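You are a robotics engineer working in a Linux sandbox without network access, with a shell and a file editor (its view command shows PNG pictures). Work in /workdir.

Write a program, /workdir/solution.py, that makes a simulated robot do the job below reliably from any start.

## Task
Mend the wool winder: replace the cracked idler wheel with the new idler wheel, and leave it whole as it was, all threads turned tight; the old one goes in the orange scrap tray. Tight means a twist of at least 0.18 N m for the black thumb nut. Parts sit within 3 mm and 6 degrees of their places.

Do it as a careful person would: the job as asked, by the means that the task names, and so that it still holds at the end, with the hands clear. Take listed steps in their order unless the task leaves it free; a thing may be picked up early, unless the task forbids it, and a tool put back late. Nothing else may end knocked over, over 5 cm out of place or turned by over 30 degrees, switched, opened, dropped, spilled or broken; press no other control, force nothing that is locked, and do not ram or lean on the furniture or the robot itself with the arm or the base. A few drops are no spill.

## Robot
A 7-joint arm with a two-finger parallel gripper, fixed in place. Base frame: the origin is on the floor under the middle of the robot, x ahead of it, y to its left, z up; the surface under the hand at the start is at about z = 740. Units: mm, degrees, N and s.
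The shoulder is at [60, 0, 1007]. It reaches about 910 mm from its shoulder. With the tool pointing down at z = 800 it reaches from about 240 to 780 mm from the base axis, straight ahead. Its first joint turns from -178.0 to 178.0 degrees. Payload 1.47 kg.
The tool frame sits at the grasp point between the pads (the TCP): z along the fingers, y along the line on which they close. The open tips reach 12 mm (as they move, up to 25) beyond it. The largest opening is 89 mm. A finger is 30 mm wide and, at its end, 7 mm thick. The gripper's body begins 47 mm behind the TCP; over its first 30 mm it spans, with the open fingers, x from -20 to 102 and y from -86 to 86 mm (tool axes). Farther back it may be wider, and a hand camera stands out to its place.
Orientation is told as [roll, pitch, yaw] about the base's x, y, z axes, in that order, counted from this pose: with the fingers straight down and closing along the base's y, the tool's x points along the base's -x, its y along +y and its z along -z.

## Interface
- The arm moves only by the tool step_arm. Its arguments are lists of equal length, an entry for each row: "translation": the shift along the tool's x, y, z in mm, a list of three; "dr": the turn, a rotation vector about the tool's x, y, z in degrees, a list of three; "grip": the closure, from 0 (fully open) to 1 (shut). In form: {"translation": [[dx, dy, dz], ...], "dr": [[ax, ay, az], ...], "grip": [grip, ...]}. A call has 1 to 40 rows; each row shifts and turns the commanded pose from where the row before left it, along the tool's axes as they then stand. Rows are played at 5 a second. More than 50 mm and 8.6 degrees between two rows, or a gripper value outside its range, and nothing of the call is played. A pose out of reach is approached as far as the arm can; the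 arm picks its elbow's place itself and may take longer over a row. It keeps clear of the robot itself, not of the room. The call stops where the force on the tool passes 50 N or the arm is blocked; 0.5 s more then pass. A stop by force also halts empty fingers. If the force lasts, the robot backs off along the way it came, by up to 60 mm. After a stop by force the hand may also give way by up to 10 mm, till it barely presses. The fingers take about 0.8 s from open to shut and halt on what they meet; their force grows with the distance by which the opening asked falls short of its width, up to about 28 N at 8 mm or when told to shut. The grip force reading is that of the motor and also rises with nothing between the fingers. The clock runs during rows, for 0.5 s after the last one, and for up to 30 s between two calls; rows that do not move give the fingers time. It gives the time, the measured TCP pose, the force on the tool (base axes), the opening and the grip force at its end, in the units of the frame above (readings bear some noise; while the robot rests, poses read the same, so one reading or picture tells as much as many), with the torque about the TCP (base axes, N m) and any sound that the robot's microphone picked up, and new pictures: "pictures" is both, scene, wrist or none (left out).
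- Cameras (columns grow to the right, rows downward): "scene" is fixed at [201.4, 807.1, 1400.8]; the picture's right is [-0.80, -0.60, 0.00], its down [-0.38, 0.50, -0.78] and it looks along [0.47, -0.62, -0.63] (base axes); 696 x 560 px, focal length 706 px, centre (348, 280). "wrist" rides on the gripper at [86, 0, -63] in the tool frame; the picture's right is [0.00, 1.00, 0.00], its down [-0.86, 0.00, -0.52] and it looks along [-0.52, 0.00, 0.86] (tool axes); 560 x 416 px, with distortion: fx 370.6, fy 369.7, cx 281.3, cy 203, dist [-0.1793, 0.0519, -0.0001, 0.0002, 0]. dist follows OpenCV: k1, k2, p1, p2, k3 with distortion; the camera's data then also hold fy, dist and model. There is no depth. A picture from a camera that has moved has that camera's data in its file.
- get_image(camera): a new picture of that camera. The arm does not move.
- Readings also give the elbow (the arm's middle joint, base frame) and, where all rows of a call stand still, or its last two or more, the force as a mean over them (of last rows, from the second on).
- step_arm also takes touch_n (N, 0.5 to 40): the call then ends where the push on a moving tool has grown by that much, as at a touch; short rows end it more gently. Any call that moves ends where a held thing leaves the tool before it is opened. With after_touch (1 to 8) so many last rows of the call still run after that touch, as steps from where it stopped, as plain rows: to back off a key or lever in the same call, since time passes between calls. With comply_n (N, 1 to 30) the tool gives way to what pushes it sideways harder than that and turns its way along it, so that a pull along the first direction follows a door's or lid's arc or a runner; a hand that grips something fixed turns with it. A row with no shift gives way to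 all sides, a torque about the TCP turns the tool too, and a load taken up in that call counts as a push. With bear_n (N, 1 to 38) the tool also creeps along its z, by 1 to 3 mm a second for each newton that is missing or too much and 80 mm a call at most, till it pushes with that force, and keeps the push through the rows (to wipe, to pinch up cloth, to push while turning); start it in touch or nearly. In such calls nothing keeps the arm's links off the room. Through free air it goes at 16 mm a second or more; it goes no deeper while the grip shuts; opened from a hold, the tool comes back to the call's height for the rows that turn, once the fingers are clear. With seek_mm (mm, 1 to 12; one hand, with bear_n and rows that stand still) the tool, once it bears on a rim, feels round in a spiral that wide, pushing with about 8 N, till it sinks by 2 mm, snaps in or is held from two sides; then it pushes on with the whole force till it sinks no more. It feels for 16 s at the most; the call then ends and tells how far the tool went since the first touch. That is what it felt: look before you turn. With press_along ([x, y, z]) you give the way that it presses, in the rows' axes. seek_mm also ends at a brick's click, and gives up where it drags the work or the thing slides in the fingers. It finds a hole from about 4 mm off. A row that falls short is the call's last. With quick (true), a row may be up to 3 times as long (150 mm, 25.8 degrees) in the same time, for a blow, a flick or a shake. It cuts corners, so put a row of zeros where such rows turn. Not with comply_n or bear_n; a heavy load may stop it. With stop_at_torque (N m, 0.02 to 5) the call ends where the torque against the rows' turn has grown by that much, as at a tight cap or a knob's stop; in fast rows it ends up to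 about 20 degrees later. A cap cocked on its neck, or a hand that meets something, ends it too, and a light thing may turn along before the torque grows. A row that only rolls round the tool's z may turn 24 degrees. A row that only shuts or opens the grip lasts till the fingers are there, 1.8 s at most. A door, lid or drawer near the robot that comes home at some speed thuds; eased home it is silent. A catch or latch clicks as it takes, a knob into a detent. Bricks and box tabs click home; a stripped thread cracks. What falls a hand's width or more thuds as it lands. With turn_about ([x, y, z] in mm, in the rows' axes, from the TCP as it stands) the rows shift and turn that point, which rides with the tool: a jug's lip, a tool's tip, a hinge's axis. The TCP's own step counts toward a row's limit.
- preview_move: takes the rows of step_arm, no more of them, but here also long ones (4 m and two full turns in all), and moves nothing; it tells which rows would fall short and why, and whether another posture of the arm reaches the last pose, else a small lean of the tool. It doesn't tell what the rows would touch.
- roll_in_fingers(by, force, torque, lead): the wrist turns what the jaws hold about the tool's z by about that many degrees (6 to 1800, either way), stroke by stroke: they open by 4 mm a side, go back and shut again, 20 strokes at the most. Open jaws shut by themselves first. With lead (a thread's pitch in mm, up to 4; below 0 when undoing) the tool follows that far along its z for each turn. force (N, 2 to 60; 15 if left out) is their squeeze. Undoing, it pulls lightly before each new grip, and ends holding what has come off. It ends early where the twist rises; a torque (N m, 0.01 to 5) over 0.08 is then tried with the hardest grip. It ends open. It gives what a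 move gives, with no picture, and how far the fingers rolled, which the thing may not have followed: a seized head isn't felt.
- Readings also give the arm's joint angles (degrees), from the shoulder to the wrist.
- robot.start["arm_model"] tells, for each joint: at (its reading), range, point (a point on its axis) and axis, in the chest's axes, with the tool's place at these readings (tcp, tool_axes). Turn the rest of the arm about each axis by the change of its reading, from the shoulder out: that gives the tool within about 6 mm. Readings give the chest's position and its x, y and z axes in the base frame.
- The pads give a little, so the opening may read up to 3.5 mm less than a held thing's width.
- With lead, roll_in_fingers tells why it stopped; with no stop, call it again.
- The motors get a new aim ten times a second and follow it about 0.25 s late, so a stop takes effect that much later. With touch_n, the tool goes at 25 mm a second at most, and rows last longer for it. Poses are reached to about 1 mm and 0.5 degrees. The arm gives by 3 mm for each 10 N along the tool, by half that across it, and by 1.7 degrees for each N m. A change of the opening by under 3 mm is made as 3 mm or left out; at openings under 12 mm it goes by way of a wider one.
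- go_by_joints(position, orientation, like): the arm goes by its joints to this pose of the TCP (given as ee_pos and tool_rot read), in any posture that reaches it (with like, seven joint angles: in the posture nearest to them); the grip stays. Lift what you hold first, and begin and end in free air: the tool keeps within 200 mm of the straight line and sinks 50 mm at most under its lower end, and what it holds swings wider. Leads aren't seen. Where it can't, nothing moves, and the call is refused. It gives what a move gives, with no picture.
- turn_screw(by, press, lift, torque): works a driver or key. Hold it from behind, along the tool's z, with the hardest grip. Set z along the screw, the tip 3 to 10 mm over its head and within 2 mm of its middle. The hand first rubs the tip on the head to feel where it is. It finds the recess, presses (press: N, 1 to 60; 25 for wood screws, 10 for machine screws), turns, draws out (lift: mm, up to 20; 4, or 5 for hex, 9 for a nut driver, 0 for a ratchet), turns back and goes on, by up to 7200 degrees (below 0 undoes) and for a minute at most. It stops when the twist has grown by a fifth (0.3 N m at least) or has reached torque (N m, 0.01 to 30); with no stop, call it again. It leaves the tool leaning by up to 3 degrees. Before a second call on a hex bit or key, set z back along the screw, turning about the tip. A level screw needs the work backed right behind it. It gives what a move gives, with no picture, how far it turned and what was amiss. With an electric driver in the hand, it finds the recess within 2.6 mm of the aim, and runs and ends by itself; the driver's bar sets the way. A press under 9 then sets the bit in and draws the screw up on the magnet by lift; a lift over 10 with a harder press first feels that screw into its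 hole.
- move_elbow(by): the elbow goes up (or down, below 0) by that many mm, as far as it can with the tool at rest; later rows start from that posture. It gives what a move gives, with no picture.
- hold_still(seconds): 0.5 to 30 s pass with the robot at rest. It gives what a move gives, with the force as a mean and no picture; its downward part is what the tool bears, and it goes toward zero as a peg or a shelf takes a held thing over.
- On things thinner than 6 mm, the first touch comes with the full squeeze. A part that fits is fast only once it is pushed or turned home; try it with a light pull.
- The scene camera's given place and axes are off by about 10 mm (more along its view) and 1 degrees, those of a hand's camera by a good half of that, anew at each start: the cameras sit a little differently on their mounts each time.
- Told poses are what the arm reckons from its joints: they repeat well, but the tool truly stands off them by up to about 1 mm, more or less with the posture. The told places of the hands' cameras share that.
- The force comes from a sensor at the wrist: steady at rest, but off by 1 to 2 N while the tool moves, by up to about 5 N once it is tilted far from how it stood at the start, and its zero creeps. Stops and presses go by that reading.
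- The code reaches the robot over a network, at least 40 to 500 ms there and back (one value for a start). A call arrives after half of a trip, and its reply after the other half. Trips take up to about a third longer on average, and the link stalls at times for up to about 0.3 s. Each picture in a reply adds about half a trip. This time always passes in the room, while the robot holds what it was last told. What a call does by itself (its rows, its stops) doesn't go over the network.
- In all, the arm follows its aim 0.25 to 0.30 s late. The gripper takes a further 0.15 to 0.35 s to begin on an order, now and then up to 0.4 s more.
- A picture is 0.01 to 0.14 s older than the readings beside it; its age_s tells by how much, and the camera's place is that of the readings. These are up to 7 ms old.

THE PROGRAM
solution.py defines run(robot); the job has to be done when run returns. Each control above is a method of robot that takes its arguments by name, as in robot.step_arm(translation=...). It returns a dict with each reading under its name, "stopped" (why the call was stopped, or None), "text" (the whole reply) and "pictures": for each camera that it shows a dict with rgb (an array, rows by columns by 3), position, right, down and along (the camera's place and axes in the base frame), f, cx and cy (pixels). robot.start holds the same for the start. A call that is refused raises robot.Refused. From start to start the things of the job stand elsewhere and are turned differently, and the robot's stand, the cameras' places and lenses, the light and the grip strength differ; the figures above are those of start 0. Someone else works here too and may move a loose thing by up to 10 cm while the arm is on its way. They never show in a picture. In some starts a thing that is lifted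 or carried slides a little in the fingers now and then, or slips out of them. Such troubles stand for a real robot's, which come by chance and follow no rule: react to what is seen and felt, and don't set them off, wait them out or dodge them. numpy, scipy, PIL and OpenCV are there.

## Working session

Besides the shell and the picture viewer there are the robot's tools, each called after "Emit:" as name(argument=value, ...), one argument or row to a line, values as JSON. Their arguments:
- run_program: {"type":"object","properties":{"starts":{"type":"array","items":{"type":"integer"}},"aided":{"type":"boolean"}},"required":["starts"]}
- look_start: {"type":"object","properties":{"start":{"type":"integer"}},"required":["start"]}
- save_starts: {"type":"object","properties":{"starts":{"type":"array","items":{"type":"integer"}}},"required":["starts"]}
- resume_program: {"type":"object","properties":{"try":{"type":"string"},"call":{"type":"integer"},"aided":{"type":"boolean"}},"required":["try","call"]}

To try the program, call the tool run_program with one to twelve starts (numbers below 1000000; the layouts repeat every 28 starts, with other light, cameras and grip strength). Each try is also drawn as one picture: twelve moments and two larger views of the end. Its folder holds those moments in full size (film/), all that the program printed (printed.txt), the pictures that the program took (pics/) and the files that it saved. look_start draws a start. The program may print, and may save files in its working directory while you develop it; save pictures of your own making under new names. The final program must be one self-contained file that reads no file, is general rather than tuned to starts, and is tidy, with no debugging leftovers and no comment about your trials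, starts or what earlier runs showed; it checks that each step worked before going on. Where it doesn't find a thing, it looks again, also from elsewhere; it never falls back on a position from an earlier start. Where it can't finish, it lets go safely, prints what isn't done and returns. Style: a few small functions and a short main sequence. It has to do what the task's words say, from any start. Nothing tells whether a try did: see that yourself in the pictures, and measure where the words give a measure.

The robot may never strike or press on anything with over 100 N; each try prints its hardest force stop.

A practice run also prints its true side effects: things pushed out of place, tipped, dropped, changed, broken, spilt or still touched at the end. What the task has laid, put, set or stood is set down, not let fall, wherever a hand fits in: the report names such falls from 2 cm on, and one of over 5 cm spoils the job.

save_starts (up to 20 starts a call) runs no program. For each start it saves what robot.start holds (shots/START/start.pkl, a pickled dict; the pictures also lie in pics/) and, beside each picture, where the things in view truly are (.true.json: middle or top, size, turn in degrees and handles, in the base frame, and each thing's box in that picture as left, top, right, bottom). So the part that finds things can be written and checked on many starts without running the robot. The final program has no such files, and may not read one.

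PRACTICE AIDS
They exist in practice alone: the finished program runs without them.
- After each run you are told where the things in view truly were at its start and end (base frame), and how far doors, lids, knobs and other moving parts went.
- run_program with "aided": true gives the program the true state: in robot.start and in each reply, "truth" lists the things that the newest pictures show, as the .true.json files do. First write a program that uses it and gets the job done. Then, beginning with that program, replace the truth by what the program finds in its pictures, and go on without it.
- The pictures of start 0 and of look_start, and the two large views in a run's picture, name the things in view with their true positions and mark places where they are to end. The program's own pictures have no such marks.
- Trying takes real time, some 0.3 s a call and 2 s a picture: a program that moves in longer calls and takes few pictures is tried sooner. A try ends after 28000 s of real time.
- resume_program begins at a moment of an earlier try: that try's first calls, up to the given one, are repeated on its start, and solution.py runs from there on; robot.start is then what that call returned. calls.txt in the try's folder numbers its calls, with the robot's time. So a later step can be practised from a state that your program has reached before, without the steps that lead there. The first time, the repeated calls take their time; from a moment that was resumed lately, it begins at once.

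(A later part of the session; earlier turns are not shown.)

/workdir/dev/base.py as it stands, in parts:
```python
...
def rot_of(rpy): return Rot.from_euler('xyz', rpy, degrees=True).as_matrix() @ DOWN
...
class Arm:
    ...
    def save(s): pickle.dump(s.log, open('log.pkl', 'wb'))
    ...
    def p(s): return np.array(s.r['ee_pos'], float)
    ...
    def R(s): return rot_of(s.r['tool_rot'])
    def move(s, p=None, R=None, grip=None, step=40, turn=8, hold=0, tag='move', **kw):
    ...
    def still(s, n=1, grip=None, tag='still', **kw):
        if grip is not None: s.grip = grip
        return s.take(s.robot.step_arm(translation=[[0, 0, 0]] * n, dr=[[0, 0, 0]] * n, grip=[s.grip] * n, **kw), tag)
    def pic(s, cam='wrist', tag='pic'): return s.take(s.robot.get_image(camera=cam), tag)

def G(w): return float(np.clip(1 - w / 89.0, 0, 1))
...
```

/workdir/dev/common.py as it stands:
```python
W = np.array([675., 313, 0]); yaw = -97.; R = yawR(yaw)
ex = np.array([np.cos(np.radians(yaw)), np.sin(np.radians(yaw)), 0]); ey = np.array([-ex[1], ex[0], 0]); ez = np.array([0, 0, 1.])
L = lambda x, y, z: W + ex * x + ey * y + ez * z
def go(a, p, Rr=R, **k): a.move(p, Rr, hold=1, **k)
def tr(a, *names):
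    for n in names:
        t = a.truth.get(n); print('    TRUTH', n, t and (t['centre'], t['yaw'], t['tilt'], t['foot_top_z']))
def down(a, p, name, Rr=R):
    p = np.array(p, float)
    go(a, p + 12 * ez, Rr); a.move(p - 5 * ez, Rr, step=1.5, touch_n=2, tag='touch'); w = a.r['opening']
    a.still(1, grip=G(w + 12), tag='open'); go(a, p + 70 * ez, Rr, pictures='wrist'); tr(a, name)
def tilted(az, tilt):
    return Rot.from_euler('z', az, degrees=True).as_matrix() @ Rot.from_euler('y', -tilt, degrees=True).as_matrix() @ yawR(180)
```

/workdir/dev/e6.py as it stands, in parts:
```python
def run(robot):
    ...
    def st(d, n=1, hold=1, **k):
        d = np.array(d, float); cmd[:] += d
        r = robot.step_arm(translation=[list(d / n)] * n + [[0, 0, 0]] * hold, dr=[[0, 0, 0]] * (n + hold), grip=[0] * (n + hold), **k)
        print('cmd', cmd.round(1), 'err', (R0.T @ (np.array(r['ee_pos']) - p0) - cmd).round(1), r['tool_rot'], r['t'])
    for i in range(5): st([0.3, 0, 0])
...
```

```bash
cd /workdir; cat runs/008_start0/printed.txt | cut -c1-250 | head -24;  cat > dev/e7.py <<'E'
def run(robot):
    pass
E
cat dev/base.py dev/e7.py > solution.py
```

```text
0 start | t:0.0;p:[400.3 83.8 1086.8];r:[0.0 0.0 0.0];F:[0.0 0.2 0.0];T:[-0.03 0.0 0.0];o:88.8;gf:0.0
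1 move | t:3.3;p:[500.4 300.5 999.9];r:[0.0 -0.1 -96.9];F:[0.2 -0.1 0.2];T:[0.02 0.03 -0.01];o:88.8;gf:0.1
2 move | t:5.6;p:[638.9 178.6 899.6];r:[-0.1 0.1 -97.0];F:[-0.2 0.0 0.3];mean force:[0.33 0.02 -0.02];T:[-0.01 -0.03 -0.01];o:88.8;gf:0.0
cmd [0.3 0.  0. ] err [ 1.6 -0.   0.1] [0.0, 0.1, -97.0] 6.8
cmd [0.6 0.  0. ] err [ 1.2 -0.   0. ] [0.0, 0.1, -97.0] 8.0
cmd [0.9 0.  0. ] err [ 0.9 -0.   0.1] [0.0, 0.1, -97.0] 9.1
cmd [1.2 0.  0. ] err [ 0.6 -0.   0. ] [0.0, 0.1, -97.0] 10.2
cmd [1.5 0.  0. ] err [ 1.5  0.1 -0.1] [0.0, 0.1, -97.0] 11.4
cmd [1.2 0.  0. ] err [0.4 0.  0. ] [0.0, 0.1, -97.0] 12.5
cmd [0.9 0.  0. ] err [ 0.8 -0.   0.1] [0.0, 0.1, -97.0] 13.7
cmd [0.6 0.  0. ] err [ 1.1 -0.   0.1] [0.0, 0.1, -97.0] 14.8
cmd [0.3 0.  0. ] err [ 1.4 -0.   0.1] [0.0, 0.1, -97.0] 15.9
cmd [-0.  0.  0.] err [ 1.7 -0.   0.1] [0.0, 0.1, -97.0] 17.1
cmd [-0.   0.3  0. ] err [1.1 0.6 0. ] [0.0, 0.1, -97.0] 18.2
cmd [-0.   0.6  0. ] err [1.1 0.3 0. ] [0.0, 0.1, -97.0] 19.4
cmd [-0.   0.9  0. ] err [ 1.1 -0.   0. ] [0.0, 0.1, -97.0] 20.6
cmd [-0.   1.2  0. ] err [ 1.1 -0.3  0. ] [0.0, 0.1, -97.0] 21.7
cmd [-0.   0.9  0. ] err [ 1.1 -0.   0. ] [0.0, 0.1, -97.0] 22.9
cmd [-0.   0.6  0. ] err [1.1 0.3 0. ] [0.0, 0.1, -97.0] 24.1
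cmd [-0.   0.3  0. ] err [1.1 0.6 0. ] [0.0, 0.1, -97.0] 25.2
cmd [-0. -0.  0.] err [1.1 0.9 0. ] [0.0, 0.1, -97.0] 26.4
cmd [-0. -0. 40.] err [1.3 0.3 0.4] [-0.1, 0.1, -97.0] 27.5
cmd [-0. -0. 50.] err [1.5 0.2 0.1] [0.0, 0.1, -97.0] 29.3
cmd [-0. -0. 60.] err [1.1 0.5 0.1] [-0.1, 0.1, -97.0] 31.0
```

```bash
cd /workdir; cat > dev/util.py <<'E'
import pickle, json, numpy as np, cv2
def load(s):
    d=pickle.load(open(f'/workdir/shots/{s}/start.pkl','rb')); th={}
    for c in ('scene','wrist'):
        for t in json.load(open(f'/workdir/shots/{s}/pics/000_{c}.true.json'))['things']: th[t['name']]=t
    return d,th
def proj(pic,P):
    M=np.array([pic['right'],pic['down'],pic['along']]); q=(np.asarray(P,float)-pic['position'])@M.T
    x=q[...,:2]/q[...,2:]
    if 'dist' in pic:
        r2=(x**2).sum(-1,keepdims=True); x=x*(1+pic['dist'][0]*r2+pic['dist'][1]*r2**2)
    return x*[pic['f'],pic.get('fy',pic['f'])]+[pic['cx'],pic['cy']]
def frame(c,yaw):
    a=np.radians(yaw); R=np.array([[np.cos(a),-np.sin(a),0],[np.sin(a),np.cos(a),0],[0,0,1]])
    return lambda P: np.asarray(P,float)@R.T+[c[0],c[1],0]
E
cat > tmp/lf.py <<'E'
import sys; sys.path.insert(0,'dev')
from util import *
ims=[]
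for s in (0,15,18,20,22,23):
    d,th=load(s); l=th.get('winder leaflet',{'centre':[868,374],'yaw':-88}); F=frame(l['centre'],l['yaw']); pic=d['pictures']['scene']
    im=pic['rgb'][:,:,::-1].copy()
    for P in ([[-210,-96.5,740],[210,-96.5,740],[210,37,1005],[-210,37,1005]],[[-210,-96.5,740],[-210,96.5,740],[210,96.5,740],[210,-96.5,740]]):
        cv2.polylines(im,[proj(pic,F(P)).round().astype(np.int32)],True,(0,0,255),1)
    ims.append(cv2.resize(im,None,fx=.8,fy=.8,interpolation=cv2.INTER_AREA))
cv2.imwrite('tmp/a.png',np.vstack([np.hstack(ims[:3]),np.hstack(ims[3:])]))
E
python3 tmp/lf.py
```

```text
(no output)
```

View /workdir/tmp/a.png

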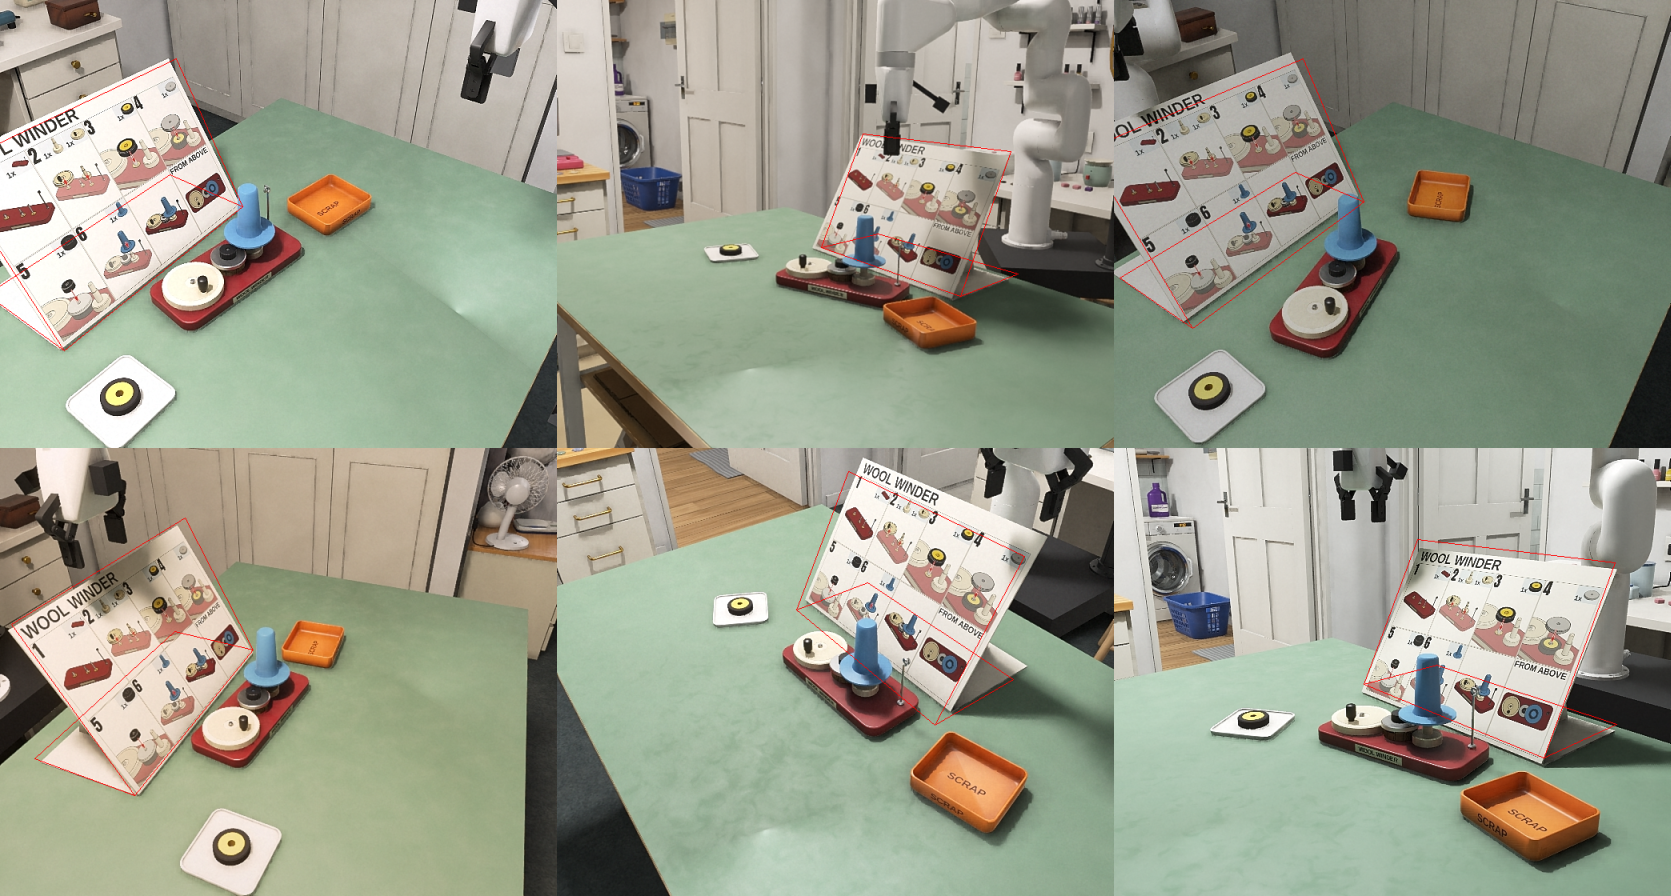

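```bash
cd /workdir; cat > tmp/col.py <<'E'
import sys; sys.path.insert(0,'dev')
from util import *
def balance(rgb):
    hsv=cv2.cvtColor(rgb.astype(np.float32)/255,cv2.COLOR_RGB2HSV)
    m=(hsv[...,0]>70)&(hsv[...,0]<185)&(hsv[...,1]>.12)&(hsv[...,2]>.2)
    med=np.median(rgb[m],axis=0)
    return rgb.astype(np.float32)*(np.array([.48,.62,.50])/med).astype(np.float32),med
rows={}; ims=[]
for s in range(40):
    d,th=load(s)
    for cam in ('scene','wrist'):
        pic=d['pictures'][cam]; b,med=balance(pic['rgb']); hsv=cv2.cvtColor(b,cv2.COLOR_RGB2HSV)
        rows.setdefault('med'+cam,[]).append(med)
        T={t['name']:t for t in json.load(open(f'shots/{s}/pics/000_{cam}.true.json'))['things']}
        for n,(h0,h1,s0) in {'blue winding cone':(180,250,.25),'orange scrap tray':(5,50,.4),'new idler wheel':(35,75,.25),'wool winder base':(320,380,.3),'crank wheel':(0,360,0)}.items():
            if n in T and 'box' in T[n]:
                x0,y0,x1,y1=T[n]['box']; p=hsv[y0:y1,x0:x1].reshape(-1,3).copy()
                if n.startswith('wool'): p[p[:,0]<100,0]+=360
                m=(p[:,0]>h0)&(p[:,0]<h1)&(p[:,1]>s0)&(p[:,2]>(.7 if n=='crank wheel' else .1))
                if m.sum()>30: rows.setdefault(n+cam,[]).append(np.median(p[m],axis=0))
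    if s%4==1: ims.append(cv2.resize((np.clip(balance(d['pictures']['wrist']['rgb'])[0],0,1)*255).astype(np.uint8)[:,:,::-1],None,fx=.6,fy=.6,interpolation=cv2.INTER_AREA))
np.set_printoptions(precision=2,suppress=True)
for k,v in rows.items(): v=np.array(v); print(k,len(v),v.min(0),np.median(v,0),v.max(0))
cv2.imwrite('tmp/a.png',np.vstack([np.hstack(ims[:5]),np.hstack(ims[5:])]))
print([(round(load(s)[0]['pictures']['wrist']['f']),load(s)[0]['pictures']['wrist']['dist'][0].item(),load(s)[0]['pictures']['wrist']['rgb'].shape[1]) for s in range(0,40,3)])
print([int(load(s)[0]['joint angles'][6]) for s in range(40)])
print([int(load(s)[0]['joint angles'][2]) for s in range(40)])
print([int(load(s)[0]['joint angles'][4]) for s in range(40)])
for s in range(6):
    d=load(s)[0]; print((d['pictures']['wrist']['position']-d['ee_pos']).round(1), d['pictures']['wrist']['along'], 'dist' in d['pictures']['scene'])
E
python3 tmp/col.py
```

```text
medscene 40 [106. 129. 108.] [147.5 174.5 148.5] [175. 204. 170.]
blue winding conescene 40 [195.42   0.44   0.28] [200.24   0.47   0.63] [202.84   0.5    0.73]
orange scrap trayscene 19 [26.66  0.62  0.46] [28.96  0.77  0.68] [31.35  0.79  0.73]
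new idler wheelscene 40 [42.94  0.32  0.15] [64.34  0.44  0.82] [72.68  0.53  0.93]
wool winder basescene 40 [362.09   0.39   0.28] [363.9    0.59   0.4 ] [369.68   0.63   0.48]
crank wheelscene 40 [63.25  0.09  0.75] [94.91  0.13  0.84] [144.24   0.16   0.91]
medwrist 40 [123. 149. 130.] [157.  183.5 156. ] [185. 225. 202.]
blue winding conewrist 37 [191.82   0.41   0.36] [199.82   0.46   0.51] [201.37   0.49   0.7 ]
orange scrap traywrist 18 [27.87  0.62  0.65] [30.14  0.68  0.72] [33.56  0.77  0.77]
wool winder basewrist 38 [362.43   0.44   0.3 ] [364.52   0.53   0.4 ] [366.27   0.6    0.53]
crank wheelwrist 35 [72.43  0.09  0.7 ] [97.41  0.13  0.81] [158.64   0.17   0.91]
new idler wheelwrist 19 [52.86  0.31  0.16] [67.23  0.42  0.73] [73.4   0.47  0.85]
[(371, -0.1793, 560), (371, -0.1793, 560), (371, -0.1793, 560), (371, -0.1793, 560), (371, -0.1793, 560), (371, -0.1793, 560), (371, -0.1793, 560), (371, -0.1793, 560), (371, -0.1793, 560), (371, -0.1793, 560), (371, -0.1793, 560), (371, -0.1793, 560), (371, -0.1793, 560), (371, -0.1793, 560)]
[-142, -119, -148, 143, 154, -137, -143, 138, -155, -125, -135, -111, -142, -143, -108, -137, -140, 160, 108, -97, -156, 154, -142, 139, -137, 130, -120, -119, -127, 137, -140, -146, -128, -118, -141, -143, -137, -150, -140, -138]
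[-40, 0, -54, 2, 21, -37, -3, -9, -57, 0, -43, 3, -31, -62, 0, 1, -17, 24, 0, 0, -24, 20, -6, 0, -41, 44, 0, 0, 0, 50, 0, 0, 0, 0, 2, -36, -30, -59, -45, 1]
[-22, 0, -36, 0, 5, -19, 0, -1, -36, 0, -39, 1, -8, -30, 0, 0, -6, 7, 0, 0, -12, 4, -1, 0, -26, 41, 0, 0, 0, 37, 0, 0, 0, 0, 0, -20, -16, -33, -32, 0]
[-86.8   1.3  63.1] [ 0.52  0.   -0.86] False
[-86.6   0.7  63.2] [ 0.52  0.   -0.86] False
[-86.8   1.2  62.9] [ 0.52 -0.   -0.86] False
[-86.8   1.   63.1] [ 0.52 -0.   -0.86] False
[-86.6   1.1  63.2] [ 0.52 -0.   -0.86] False
[-86.7   0.9  63.2] [ 0.52  0.   -0.86] False
```

View /workdir/tmp/a.png

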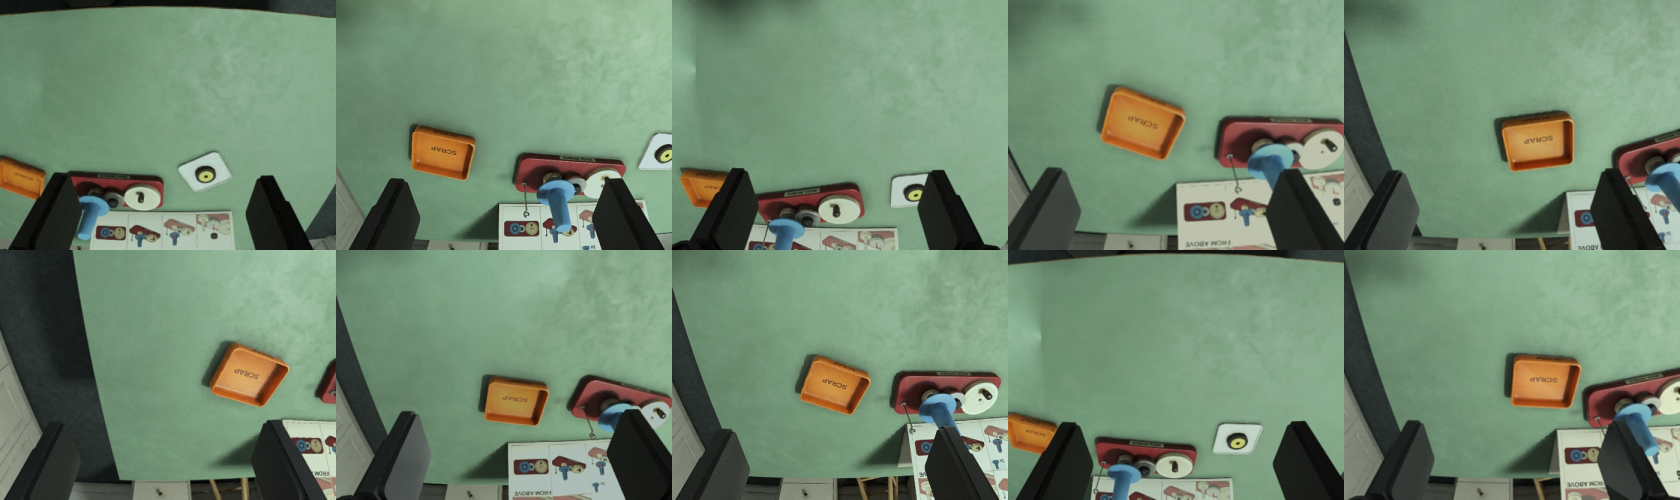

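```bash
cd /workdir; cat > tmp/geo.py <<'E'
import sys; sys.path.insert(0,'dev')
from util import *
def crop(run,name,box,k):
    im=cv2.imread(f'runs/{run}/pics/{name}.png'); x0,y0,x1,y1=box
    return cv2.resize(im[y0:y1,x0:x1],None,fx=k,fy=k,interpolation=cv2.INTER_CUBIC)
a=crop('005_start0','044_wrist',(130,190,430,416),2); b=crop('005_start0','060_wrist',(130,190,430,416),2); c=crop('004_start0','032_wrist',(130,190,430,416),2)
d=crop('003_start0','000_scene',(180,220,380,371),3)[:452]; e=cv2.resize(load(32)[0]['pictures']['scene']['rgb'][240:440,255:520,::-1],(600,452),interpolation=cv2.INTER_CUBIC); f=cv2.resize(load(17)[0]['pictures']['scene']['rgb'][420:560,20:206,::-1],(600,452),interpolation=cv2.INTER_CUBIC)
g=lambda x:(255*(x/255.)**.6).astype(np.uint8)
cv2.imwrite('tmp/a.png',np.vstack([np.hstack([g(a),g(b),g(c)]),np.hstack([d,e,f])]))
E
python3 tmp/geo.py
```

```text
[ WARN:0@0.009] global loadsave.cpp:275 findDecoder imread_('runs/005_start0/pics/044_wrist.png'): can't open/read file: check file path/integrity
Traceback (most recent call last):
  File "/workdir/tmp/geo.py", line 6, in <module>
    a=crop('005_start0','044_wrist',(130,190,430,416),2); b=crop('005_start0','060_wrist',(130,190,430,416),2); c=crop('004_start0','032_wrist',(130,190,430,416),2)
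  File "/workdir/tmp/geo.py", line 5, in crop
    return cv2.resize(im[y0:y1,x0:x1],None,fx=k,fy=k,interpolation=cv2.INTER_CUBIC)
                      ~~^^^^^^^^^^^^^
TypeError: 'NoneType' object is not subscriptable
```

View /workdir/tmp/a.png

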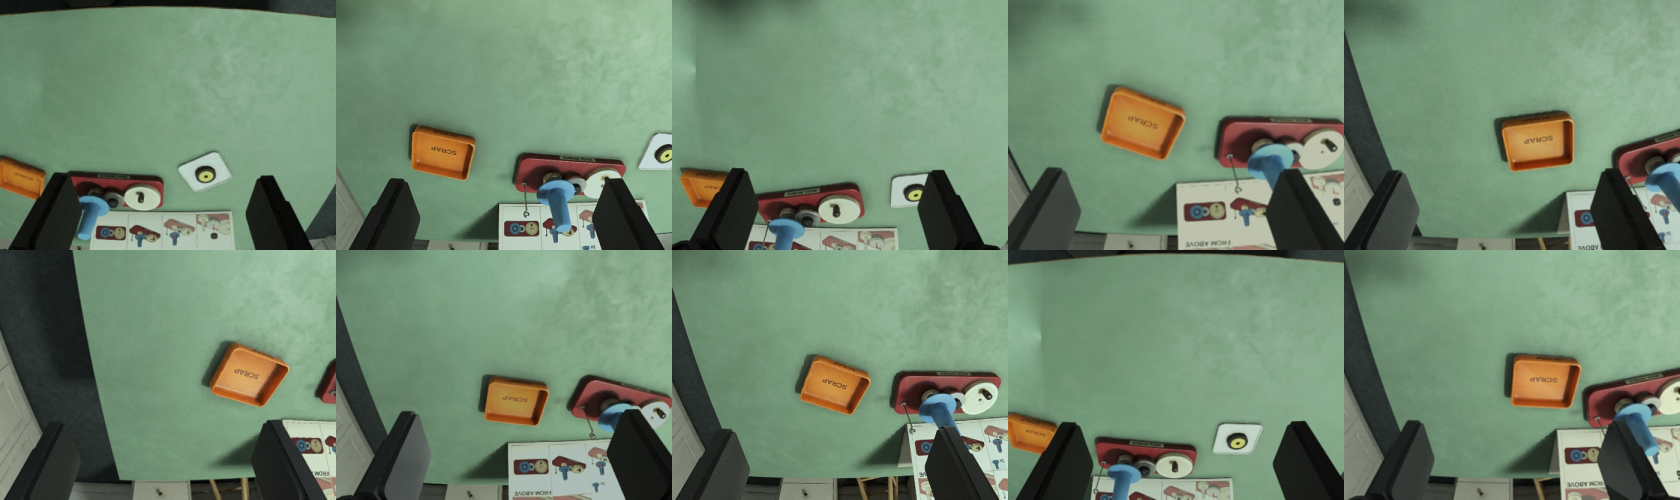

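```bash
cd /workdir; sed -i 's/044_wrist/046_wrist/' tmp/geo.py; python3 tmp/geo.py
```

```text
(no output)
```

View /workdir/tmp/a.png

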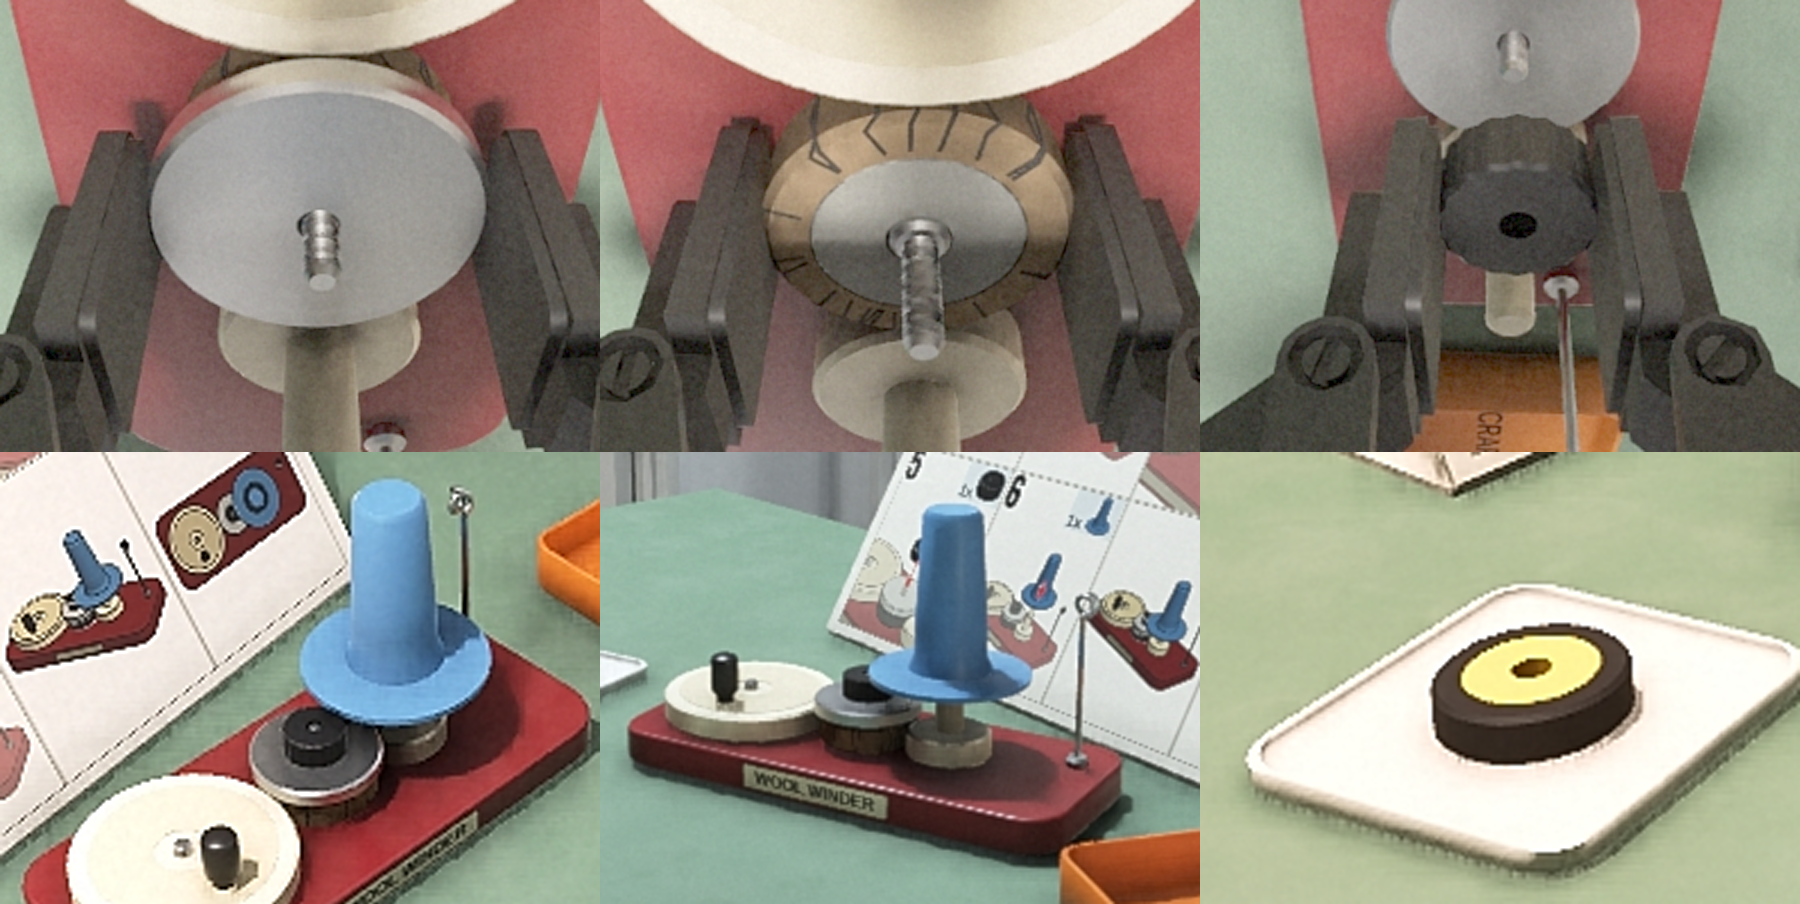

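```bash
cd /workdir; cat > dev/e8.py <<'E'
def run(robot):
    a = Arm(robot); a.grip = 0
    def view(target, yaw_, dist, tilt=0):
        Rr = Rot.from_euler('z', yaw_, degrees=True).as_matrix() @ rot_of([0, tilt, 0])
        look = Rr @ np.array([-0.25, 0, 0.968])
        cam = np.array(target) - look * dist
        p = cam - Rr @ np.array([86, 0, -63.])
        if p[2] < a.p[2]: a.move([p[0], p[1], a.p[2]], Rr)
        else: a.move([a.p[0], a.p[1], p[2]])
        a.move(p, Rr, hold=2, pictures='wrist')
    a.move(a.p + [0, 0, 80])
    for yw, d, t in ((-97, 190, 0), (-150, 190, 0), (-200, 190, 0), (-250, 190, 0), (-200, 230, 20), (-150, 230, 25), (-97, 200, 0), (-40, 190, 0), (-97, 170, 20)):
        view(L(-30, 0, 770), yw, d, t)
    for tg in ([526, 332, 746], [537, 420, 744], [499, 520, 747], [494, 234, 784], [642, 62, 750], [632, 583, 744]):
        for yw, d in ((-97, 200), (-190, 170)) if tg[1] < 550 else ((-135, 260),):
            view(tg, yw, d, 0 if tg[1] < 550 else 35)
    a.move([500, 400, 900], R); a.move(a.p + [0, 0, -50])
    for w in (89, 70, 58, 45, 27): a.still(1, grip=G(w), pictures='wrist')
    a.save()
E
cat dev/base.py dev/common.py dev/e8.py > solution.py; sed -n 70,74p runs/006_start0/calls.txt
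```

```text
70 311.0 s step_arm
71 312.4 s step_arm
72 313.7 s step_arm
73 316.2 s step_arm
74 317.8 s step_arm
```

Emit:
resume_program(
  try="006_start0",
  call=72,
  aided=true,
)

```text
start 0: the program ran to its end; ended at 408 s after 48 calls; force stops 0; side effects: none; picture: runs/009_start0/film.png
truly, at the start (base frame, mm): wool winder base middle [675.0, 313.0, 791.0], turned -97.0 degrees; crank wheel middle [684.0, 387.0, 784.0], turned -97.0 degrees; cone spindle middle [670.0, 265.0, 795.0], turned -97.0 degrees; new idler wheel middle [632.0, 583.0, 751.0], turned -91.0 degrees; wheel guard middle [675.0, 313.0, 782.0], turned -97.0 degrees; blue winding cone middle [670.0, 265.0, 850.0], turned -97.0 degrees; black thumb nut middle [675.0, 313.0, 793.0], turned -97.0 degrees; cracked idler wheel middle [675.0, 313.0, 770.0], turned -97.0 degrees; orange scrap tray inside top [642.0, 62.0, 744.0], turned -99.0 degrees; orange scrap tray middle [642.0, 62.0, 755.0], turned -99.0 degrees
truly, at the end (base frame, mm): wool winder base middle [675.0, 313.0, 791.0], turned -97.0 degrees; crank wheel middle [684.0, 387.0, 784.0], turned -97.0 degrees; cone spindle middle [670.0, 265.0, 795.0], turned -97.0 degrees; new idler wheel middle [499.0, 520.0, 747.0], turned -91.0 degrees; wheel guard middle [537.0, 420.0, 744.0], turned -97.0 degrees; blue winding cone middle [494.0, 234.0, 784.0], turned -97.0 degrees; black thumb nut middle [526.0, 332.0, 746.0], turned -97.0 degrees; cracked idler wheel middle [642.0, 61.0, 751.0], turned -97.0 degrees; orange scrap tray inside top [642.0, 62.0, 744.0], turned -99.0 degrees; white spares dish middle [633.0, 583.0, 744.0], turned -91.0 degrees; winder leaflet middle [868.0, 374.0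, 873.0], turned -88.0 degrees; orange scrap tray middle [642.0, 62.0, 755.0], turned -99.0 degrees
.8 484.5 878.9];r:[0.0 -0.1 -97.1];F:[0.2 -0.4 -0.1];mean force:[0.08 -0.42 0.27];T:[0.06 0.07 -0.01];o:88.8;gf:0.2
30 move | t:373.4;p:[456.0 527.5 878.1];r:[-0.1 -0.4 169.9];F:[0.3 -0.4 -0.5];T:[0.05 0.07 0.0];o:88.8;gf:0.0
31 move | t:374.8;p:[456.6 527.4 849.3];r:[0.0 0.3 170.1];F:[0.1 -0.2 0.2];mean force:[0.06 -0.23 -0.17];T:[0.03 0.04 0.01];o:88.8;gf:0.1
32 move | t:376.0;p:[456.3 526.9 914.1];r:[0.0 0.2 170.1];F:[0.0 -0.2 -0.6];T:[0.03 0.05 0.0];o:88.8;gf:0.1
33 move | t:379.5;p:[490.8 198.6 914.4];r:[0.0 0.3 -96.9];F:[-0.1 -0.3 0.3];mean force:[0.16 -0.52 0.14];T:[0.04 0.04 -0.01];o:88.8;gf:0.1
34 move | t:382.8;p:[450.7 241.6 914.4];r:[0.1 0.1 169.8];F:[0.2 -0.4 -0.1];T:[0.06 0.07 0.0];o:88.8;gf:0.0
35 move | t:384.1;p:[450.8 241.6 886.0];r:[0.1 0.1 170.0];F:[0.1 -0.4 0.2];mean force:[0.29 -0.31 -0.14];T:[0.06 0.04 0.01];o:88.8;gf:0.1
36 move | t:387.4;p:[638.9 26.5 885.6];r:[-0.4 0.0 -96.6];F:[0.3 -0.1 -0.1];T:[-0.01 0.06 0.0];o:88.8;gf:0.0
37 move | t:388.7;p:[637.5 26.7 880.4];r:[0.4 0.0 -97.3];F:[-0.1 -0.3 0.2];mean force:[0.05 -0.27 0.19];T:[0.03 0.01 0.01];o:88.8;gf:0.0
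38 move | t:391.9;p:[599.2 69.0 880.4];r:[0.0 0.0 170.0];F:[-0.1 -0.5 -0.1];T:[0.06 0.01 0.0];o:88.8;gf:0.0
39 move | t:393.3;p:[599.3 70.2 851.8];r:[0.0 0.0 170.3];F:[-0.1 -0.5 0.4];mean force:[0.2 -0.45 -0.15];T:[0.07 0.02 -0.01];o:88.8;gf:0.0
40 move | t:394.3;p:[599.1 69.7 886.3];r:[0.0 0.0 170.3];F:[0.1 -0.2 0.0];T:[0.03 0.04 0.0];o:88.8;gf:0.1
41 move | t:397.7;p:[544.1 494.7 886.4];r:[-0.1 34.7 -135.3];F:[-0.5 -0.2 0.2];mean force:[-0.42 0.19 0.22];T:[-0.03 -0.02 -0.03];o:88.8;gf:0.0
42 move | t:399.9;p:[500.3 399.5 900.6];r:[-0.1 0.4 -97.0];F:[0.3 0.0 0.0];T:[0.0 0.07 -0.01];o:88.8;gf:0.0
43 move | t:401.2;p:[499.5 399.7 849.2];r:[0.2 0.0 -97.1];F:[0.1 -0.4 0.1];T:[0.05 0.04 0.0];o:88.8;gf:0.0
44 still | t:402.1;p:[499.6 399.8 849.7];r:[0.2 0.0 -97.1];F:[0.0 -0.3 0.1];mean force:[0.09 -0.23 0.08];T:[0.04 0.04 0.0];o:88.8;gf:0.0
45 still | t:403.7;p:[499.7 399.8 849.7];r:[0.2 0.0 -97.1];F:[0.1 -0.3 0.1];mean force:[0.08 -0.26 0.12];T:[0.03 0.04 0.0];o:69.6;gf:0.0
46 still | t:405.0;p:[499.6 399.8 849.7];r:[0.2 0.0 -97.1];F:[0.2 -0.3 0.1];mean force:[0.07 -0.24 0.1];T:[0.04 0.06 0.0];o:57.5;gf:0.1
47 still | t:406.4;p:[499.7 399.8 849.7];r:[0.2 0.0 -97.1];F:[0.1 0.0 0.0];mean force:[0.09 -0.26 0.12];T:[-0.02 0.05 -0.01];o:44.8;gf:0.1
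48 still | t:408.0;p:[499.7 399.8 849.7];r:[0.2 0.0 -97.1];F:[0.1 -0.2 0.2];mean force:[0.08 -0.24 0.09];T:[0.03 0.04 0.0];o:26.7;gf:0.1
```

```bash
cd /workdir; cat > tmp/cls.py <<'E'
import sys; sys.path.insert(0,'dev')
from util import *
def balance(rgb):
    rgb=rgb.astype(np.float32)/255
    h,s,v=cv2.split(cv2.cvtColor(rgb,cv2.COLOR_RGB2HSV))
    m=(h>70)&(h<185)&(s>.1)&(v>.25)
    return rgb*(np.array([.53,.63,.53])/np.median(rgb[m],axis=0)).astype(np.float32)
log=pickle.load(open('runs/009_start0/log.pkl','rb'))
pics=[r['pictures']['wrist'] for t,r in log if 'wrist' in r.get('pictures',{})]
print(len(pics))
ims=[]
for i in (1,4,5,6,10,12,13,15,17,19):
    b=balance(pics[i]['rgb']); ims.append(cv2.resize((np.clip(b,0,1)*255).astype(np.uint8)[:,:,::-1],None,fx=.66,fy=.66,interpolation=cv2.INTER_AREA))
cv2.imwrite('tmp/a.png',np.vstack([np.hstack(ims[:5]),np.hstack(ims[5:])]))
pts={'nut':[526,332+9,753],'guard':[537,420+15,748],'tyre':[499,520+22,754],'hub':[499,520+12,754],'old':[642,61+21,758],'oldhub':[642,61+11,758],'tray':[642+38,62,744],'table':[590,400,740],'crank':[700,400,777],'base':[712,313,760],'dish':[632,583,744],'cone':[494+32,234,743]}
for n,P in pts.items():
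    out=[]
    for pic in pics[:20]:
        u,v=proj(pic,P).round().astype(int)
        if 5<u<555 and 5<v<270 and np.dot(np.array(P)-pic['position'],pic['along'])>50:
            hsv=cv2.cvtColor(cv2.blur(balance(pic['rgb']),(3,3)),cv2.COLOR_RGB2HSV)[v,u]; out.append('%d/%.2f/%.2f'%tuple(hsv))
    print(n,' '.join(out[:7]))
E
python3 tmp/cls.py
```

```text
26
nut 121/0.15/0.66 27/0.03/0.19 115/0.16/0.66 121/0.16/0.67 356/0.05/0.28 82/0.02/0.32 14/0.03/0.15
guard 43/0.02/0.54 109/0.02/0.84 183/0.01/0.92 249/0.01/0.80 125/0.01/0.89 59/0.04/0.42
tyre 17/0.04/0.24 116/0.15/0.68 69/0.04/0.18 109/0.14/0.51
hub 27/0.08/0.26 51/0.57/0.88 52/0.39/0.86
old 50/0.07/0.65 30/0.43/0.65 31/0.47/0.44
oldhub 53/0.09/0.36 51/0.06/0.73 70/0.07/0.69
tray 24/0.80/0.75 23/0.71/0.88 23/0.66/0.83
table 114/0.15/0.72 122/0.14/0.71 121/0.15/0.66 120/0.15/0.67 121/0.15/0.70 120/0.13/0.70 120/0.14/0.74
crank 51/0.06/0.99 60/0.06/0.92 46/0.08/0.98 53/0.07/0.94 47/0.09/1.00
base 0/0.59/0.64 0/0.56/0.66 4/0.45/0.36 1/0.56/0.65 1/0.51/0.65 0/0.59/0.64 0/0.60/0.67
dish 83/0.03/0.97 64/0.01/0.99 48/0.02/1.01
cone 208/0.47/0.71 209/0.49/0.71 211/0.42/0.30 207/0.46/0.77 209/0.48/0.52 208/0.49/0.58 206/0.44/0.79
```

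View /workdir/tmp/a.png

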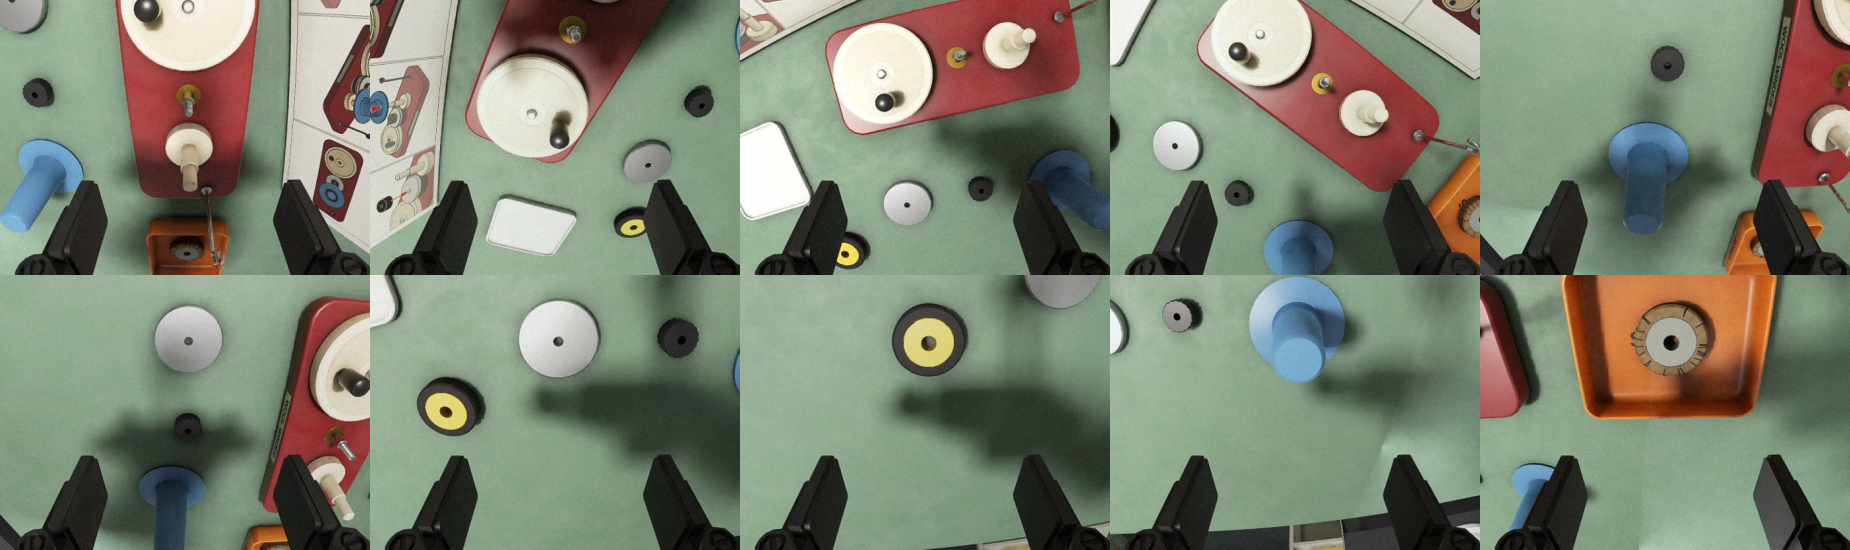

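```bash
cd /workdir; cat > tmp/shape.py <<'E'
import sys; sys.path.insert(0,'dev')
from util import *
from scipy.spatial.transform import Rotation as Rot
from scipy.optimize import least_squares
from scipy.ndimage import map_coordinates, gaussian_filter1d
np.set_printoptions(precision=2,suppress=True,linewidth=150)
DOWN=np.diag([-1.,1,-1])
class View:
    def __init__(s,pic,r):
        s.pic=pic; s.R=np.array([pic['right'],pic['down'],pic['along']]).T; s.p=np.array(pic['position']); s.img=np.sqrt(pic['rgb']/255.).astype(np.float32)
        s.tR=Rot.from_euler('xyz',r['tool_rot'],degrees=True).as_matrix()@DOWN; s.tp=np.array(r['ee_pos']); s.w=r['opening']
    def cam(s,P,m): return ((P-s.p)@s.R-m[:3])@Rot.from_rotvec(np.radians(m[3:6])).as_matrix()
    def project(s,P,m):
        q=s.cam(P,m); x=q[:,:2]/q[:,2:]; r2=(x**2).sum(-1,keepdims=True); k=s.pic['dist']
        return x*(1+k[0]*r2+k[1]*r2**2)*[s.pic['f'],s.pic['fy']]+[s.pic['cx'],s.pic['cy']]
A=(np.arange(72)+.5)*np.pi/36
def solid(prof,box=(0,0),at=(0,0)):
    c,s=np.cos(A),np.sin(A)
    return np.concatenate([np.stack([r*c+box[0]*np.sign(c)+at[0],r*s+box[1]*np.sign(s)+at[1],z+0*c],1) for r,z in prof])
def edges(v,P,m,reach):
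    q=v.cam(P,m)
    if q[:,2].min()<20: return None
    x=(q[:,:2]/q[:,2:]).astype(np.float32); h=cv2.convexHull(x,returnPoints=False)[:,0]; h=np.r_[h,h[0]]
    L=np.r_[0,np.cumsum(np.linalg.norm(np.diff(x[h],axis=0),axis=1))]; t=np.linspace(0,L[-1],120,endpoint=False); i=np.searchsorted(L,t,'right')-1; f=((t-L[i])/(L[i+1]-L[i]))[:,None]
    a,b=h[i],h[i+1]; Q=P[a]*(1-f)+P[b]*f; uv=v.project(Q,m); d=np.roll(uv,-1,0)-np.roll(uv,1,0); n=np.stack([d[:,1],-d[:,0]],1); n/=np.linalg.norm(n,axis=1,keepdims=True)
    if ((uv-uv.mean(0))*n).sum()<0: n=-n
    ts=np.arange(-reach-1,reach+1.01,.25); l=(uv[:,None]+ts[:,None]*n[:,None]).astype(np.float32)
    pr=cv2.remap(v.img,l[...,0],l[...,1],cv2.INTER_LINEAR); g=np.linalg.norm(gaussian_filter1d(pr,3,axis=1,order=1),axis=2)*4; g[:,:4]=0; g[:,-4:]=0
    k=g.argmax(1); ok=(g.max(1)>.02)&(k>4)&(k<len(ts)-5)&(uv[:,0]>8)&(uv[:,0]<552)&(uv[:,1]>8)&(uv[:,1]<408)&(np.abs(q[a,0]/q[a,2])<1)
    ok&=(uv[:,1]<250)|(np.abs(uv[:,0]-283)<v.w*1.35)
    return a[ok],b[ok],f[ok],(uv+ts[k][:,None]*n)[ok],n[ok]
def views(run):
    log=pickle.load(open(f'runs/{run}/log.pkl','rb')); out=[]; last=None
    for t,r in log:
        if 'ee_pos' in r: last=r
        if 'wrist' in r.get('pictures',{}): out.append(View(r['pictures']['wrist'],last))
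    return out
def fit(V,model,x0,sig,m=None,reaches=(14,8,4,3,2)):
    x=np.array(x0,float); x0=x.copy(); sig=np.array(sig,float)
    M=lambda x:(x[:6] if m is None else m)
    for reach in reaches:
        S=model(x); E=[(v,j,e) for v in V for j,P in enumerate(S) for e in [edges(v,P,M(x),reach)] if e is not None and len(e[0])]
        def res(x):
            S=model(x); return np.concatenate([((v.project(S[j][a]*(1-f)+S[j][b]*f,M(x))-uv)*n).sum(1) for v,j,(a,b,f,uv,n) in E]+[(x-x0)/sig*.3])
        r=least_squares(res,x,loss='cauchy',f_scale=reach/5,max_nfev=15); x=r.x
    return x,np.median(np.abs(r.fun)),len(r.fun)
if __name__=='__main__':
    V=views('009_start0')[1:]
    def winder(x):
        F=frame(x[6:8],x[8]); rc,hx,hy,zt,cr,cz,cx,sr,sz,sx,bev=x[9:]
        return [F(solid([(rc,740),(rc,zt-bev),(rc-bev,zt)],(hx-rc,hy-rc))),F(solid([(cr,763),(cr,cz)],at=(cx,0))),F(solid([(sr,763),(sr,sz)],at=(sx,0)))]
    x,e,n=fit(V[:9],winder,[0]*6+[675,313,-97,20,130,56,760,48,777,-74.5,22,773,48.5,1],[5]*3+[1]*3+[3,3,2]+[5,1,1,3,1,3,2,1,3,2,1])
    print(x,e,n); m=x[:6]; np.save('tmp/m0.npy',m)
    def rnd(c): return lambda x:[frame(x[:2],0)(solid([(x[2],c[0]),(x[2],x[3])]))]
    for name,c,r,zt in (('nut',[526,332],14,753),('guard',[537,420],29,748),('tyre',[499,520],26,754),('old',[642,61],26,758)):
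        print(name,fit(V,rnd([740 if name!='old' else 744]),c+[r,zt],[2,2,2,3],m,(6,4,3,2)))
    for name,c,r,zt in (('hub',[499,520],17.5,754),('hole',[499,520],5.5,754),('ghole',[537,420],3.6,748),('gtop',[537,420],28.5,748),('oldhub',[642,61],17.5,758),('nhole',[526,332],3.3,753)):
        print(name,fit(V,lambda x:[frame(x[:2],0)(solid([(x[2],x[3])]))],c+[r,zt],[2,2,2,1],m,(4,3,2)))
    print('cone',fit(V,lambda x:[frame(x[:2],0)(solid([(x[2],740),(x[2],x[3])])),frame(x[:2],0)(solid([(x[4],755),(x[5],x[6]-x[7]),(x[5]-x[7],x[6])]))],[494,234,42,743,20,15,829,3],[2,2,2,2,3,3,1,2],m,(6,4,3,2)))
    print('tray',fit(V,lambda x:[frame(x[:2],x[2])(solid([(x[3]-x[7],740),(x[3],770)],(x[4]-x[3],x[5]-x[3])))],[642,62,-99,12,65,55,0,0],[2,2,2,5,2,2,1,5],m,(6,4,3,2)))
    print('dish',fit(V,lambda x:[frame(x[:2],x[2])(solid([(x[3],740),(x[3],x[6])],(x[4]-x[3],x[5]-x[3])))],[633,583,-91,12,58,52,748],[2,2,2,5,9,9,3],m,(14,6,4,3,2)))
    log=pickle.load(open('runs/009_start0/log.pkl','rb'))
    print({t['name']:t for _,r in log for t in r.get('truth',[]) if 'dish' in t['name']})
    # finger silhouette back-projected on the plane x = +15 and x = -15 of the tool
    ims=[]
    for v in V[-5:][::2]:
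        im=cv2.resize((v.img[:,:,::-1]*255).astype(np.uint8),None,fx=2,fy=2,interpolation=cv2.INTER_CUBIC); e=np.interp(v.w,[0,18,36,52.8,70.8,88.8],[24.6,25.3,24.8,22.5,18.6,12.3])
        for sg in (1,-1):
            for (y0,y1,z0,z1,hx),col in (((0,7,0,42,15),(0,0,255)),((7,14,14,50,15),(0,255,255)),((6,26,36,56,15),(255,0,0))):
                B=np.array([[x,sg*(v.w/2+y),e-z] for x in (-hx,hx) for y in (y0,y1) for z in (z0,z1)]); uv=(v.project(B@v.tR.T+v.tp,m)*2+.5).astype(np.int32)
                cv2.polylines(im,[cv2.convexHull(uv)],True,col,1)
        ims.append(im[480:])
    cv2.imwrite('tmp/a.png',np.vstack(ims))
E
time python3 tmp/shape.py
```

```text
[ -3.89   0.43 -11.08  -0.37   0.35  -0.19 675.62 312.11 -96.38  22.65 129.12  55.54 761.35  47.91 776.15 -75.51  22.05 775.08  47.78   0.91] 0.2655908256206229 2301
nut (array([526.35, 331.77,  13.29, 752.41]), np.float64(0.7032190827937125), 2043)
guard (array([537.4 , 419.5 ,  27.12, 749.38]), np.float64(0.7893209620711916), 1547)
tyre (array([499.29, 519.96,  25.96, 752.5 ]), np.float64(0.569304163986582), 642)
old (array([642.77,  61.8 ,  25.18, 758.16]), np.float64(0.5997625828028001), 456)
hub (array([499.33, 520.04,  17.77, 754.15]), np.float64(0.541333286448524), 662)
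hole (array([499.3 , 519.98,   5.36, 754.49]), np.float64(0.5632405514061642), 684)
ghole (array([537.38, 420.36,   3.58, 747.6 ]), np.float64(0.3675767865617258), 1599)
gtop (array([537.39, 420.29,  27.92, 747.19]), np.float64(0.4134631918365169), 1635)
oldhub (array([642.15,  61.24,  17.42, 757.97]), np.float64(0.2586986291862762), 470)
nhole (array([526.13, 331.33,   2.87, 752.74]), np.float64(0.5143700056191122), 2079)
cone (array([495.6 , 233.56,  40.67, 744.17,  19.08,  15.5 , 828.59,   2.73]), np.float64(0.6592364053209894), 1917)
tray (array([642.8 ,  61.3 , -98.42,  13.18,  63.7 ,  53.5 ,   0.  ,  -0.4 ]), np.float64(0.48520771189415424), 422)
dish (array([631.99, 580.83, -90.3 ,  16.33,  54.89,  53.83, 751.92]), np.float64(0.281748361231992), 317)
{'white spares dish': {'name': 'white spares dish', 'centre': [633.0, 583.0, 744.0], 'size': [110.0, 110.0, 8.0], 'yaw': -91.0, 'tilt': 0, 'foot_top_z': [740.0, 748.0]}}
real	0m6.192s
user	0m6.280s
sys	0m0.327s
```

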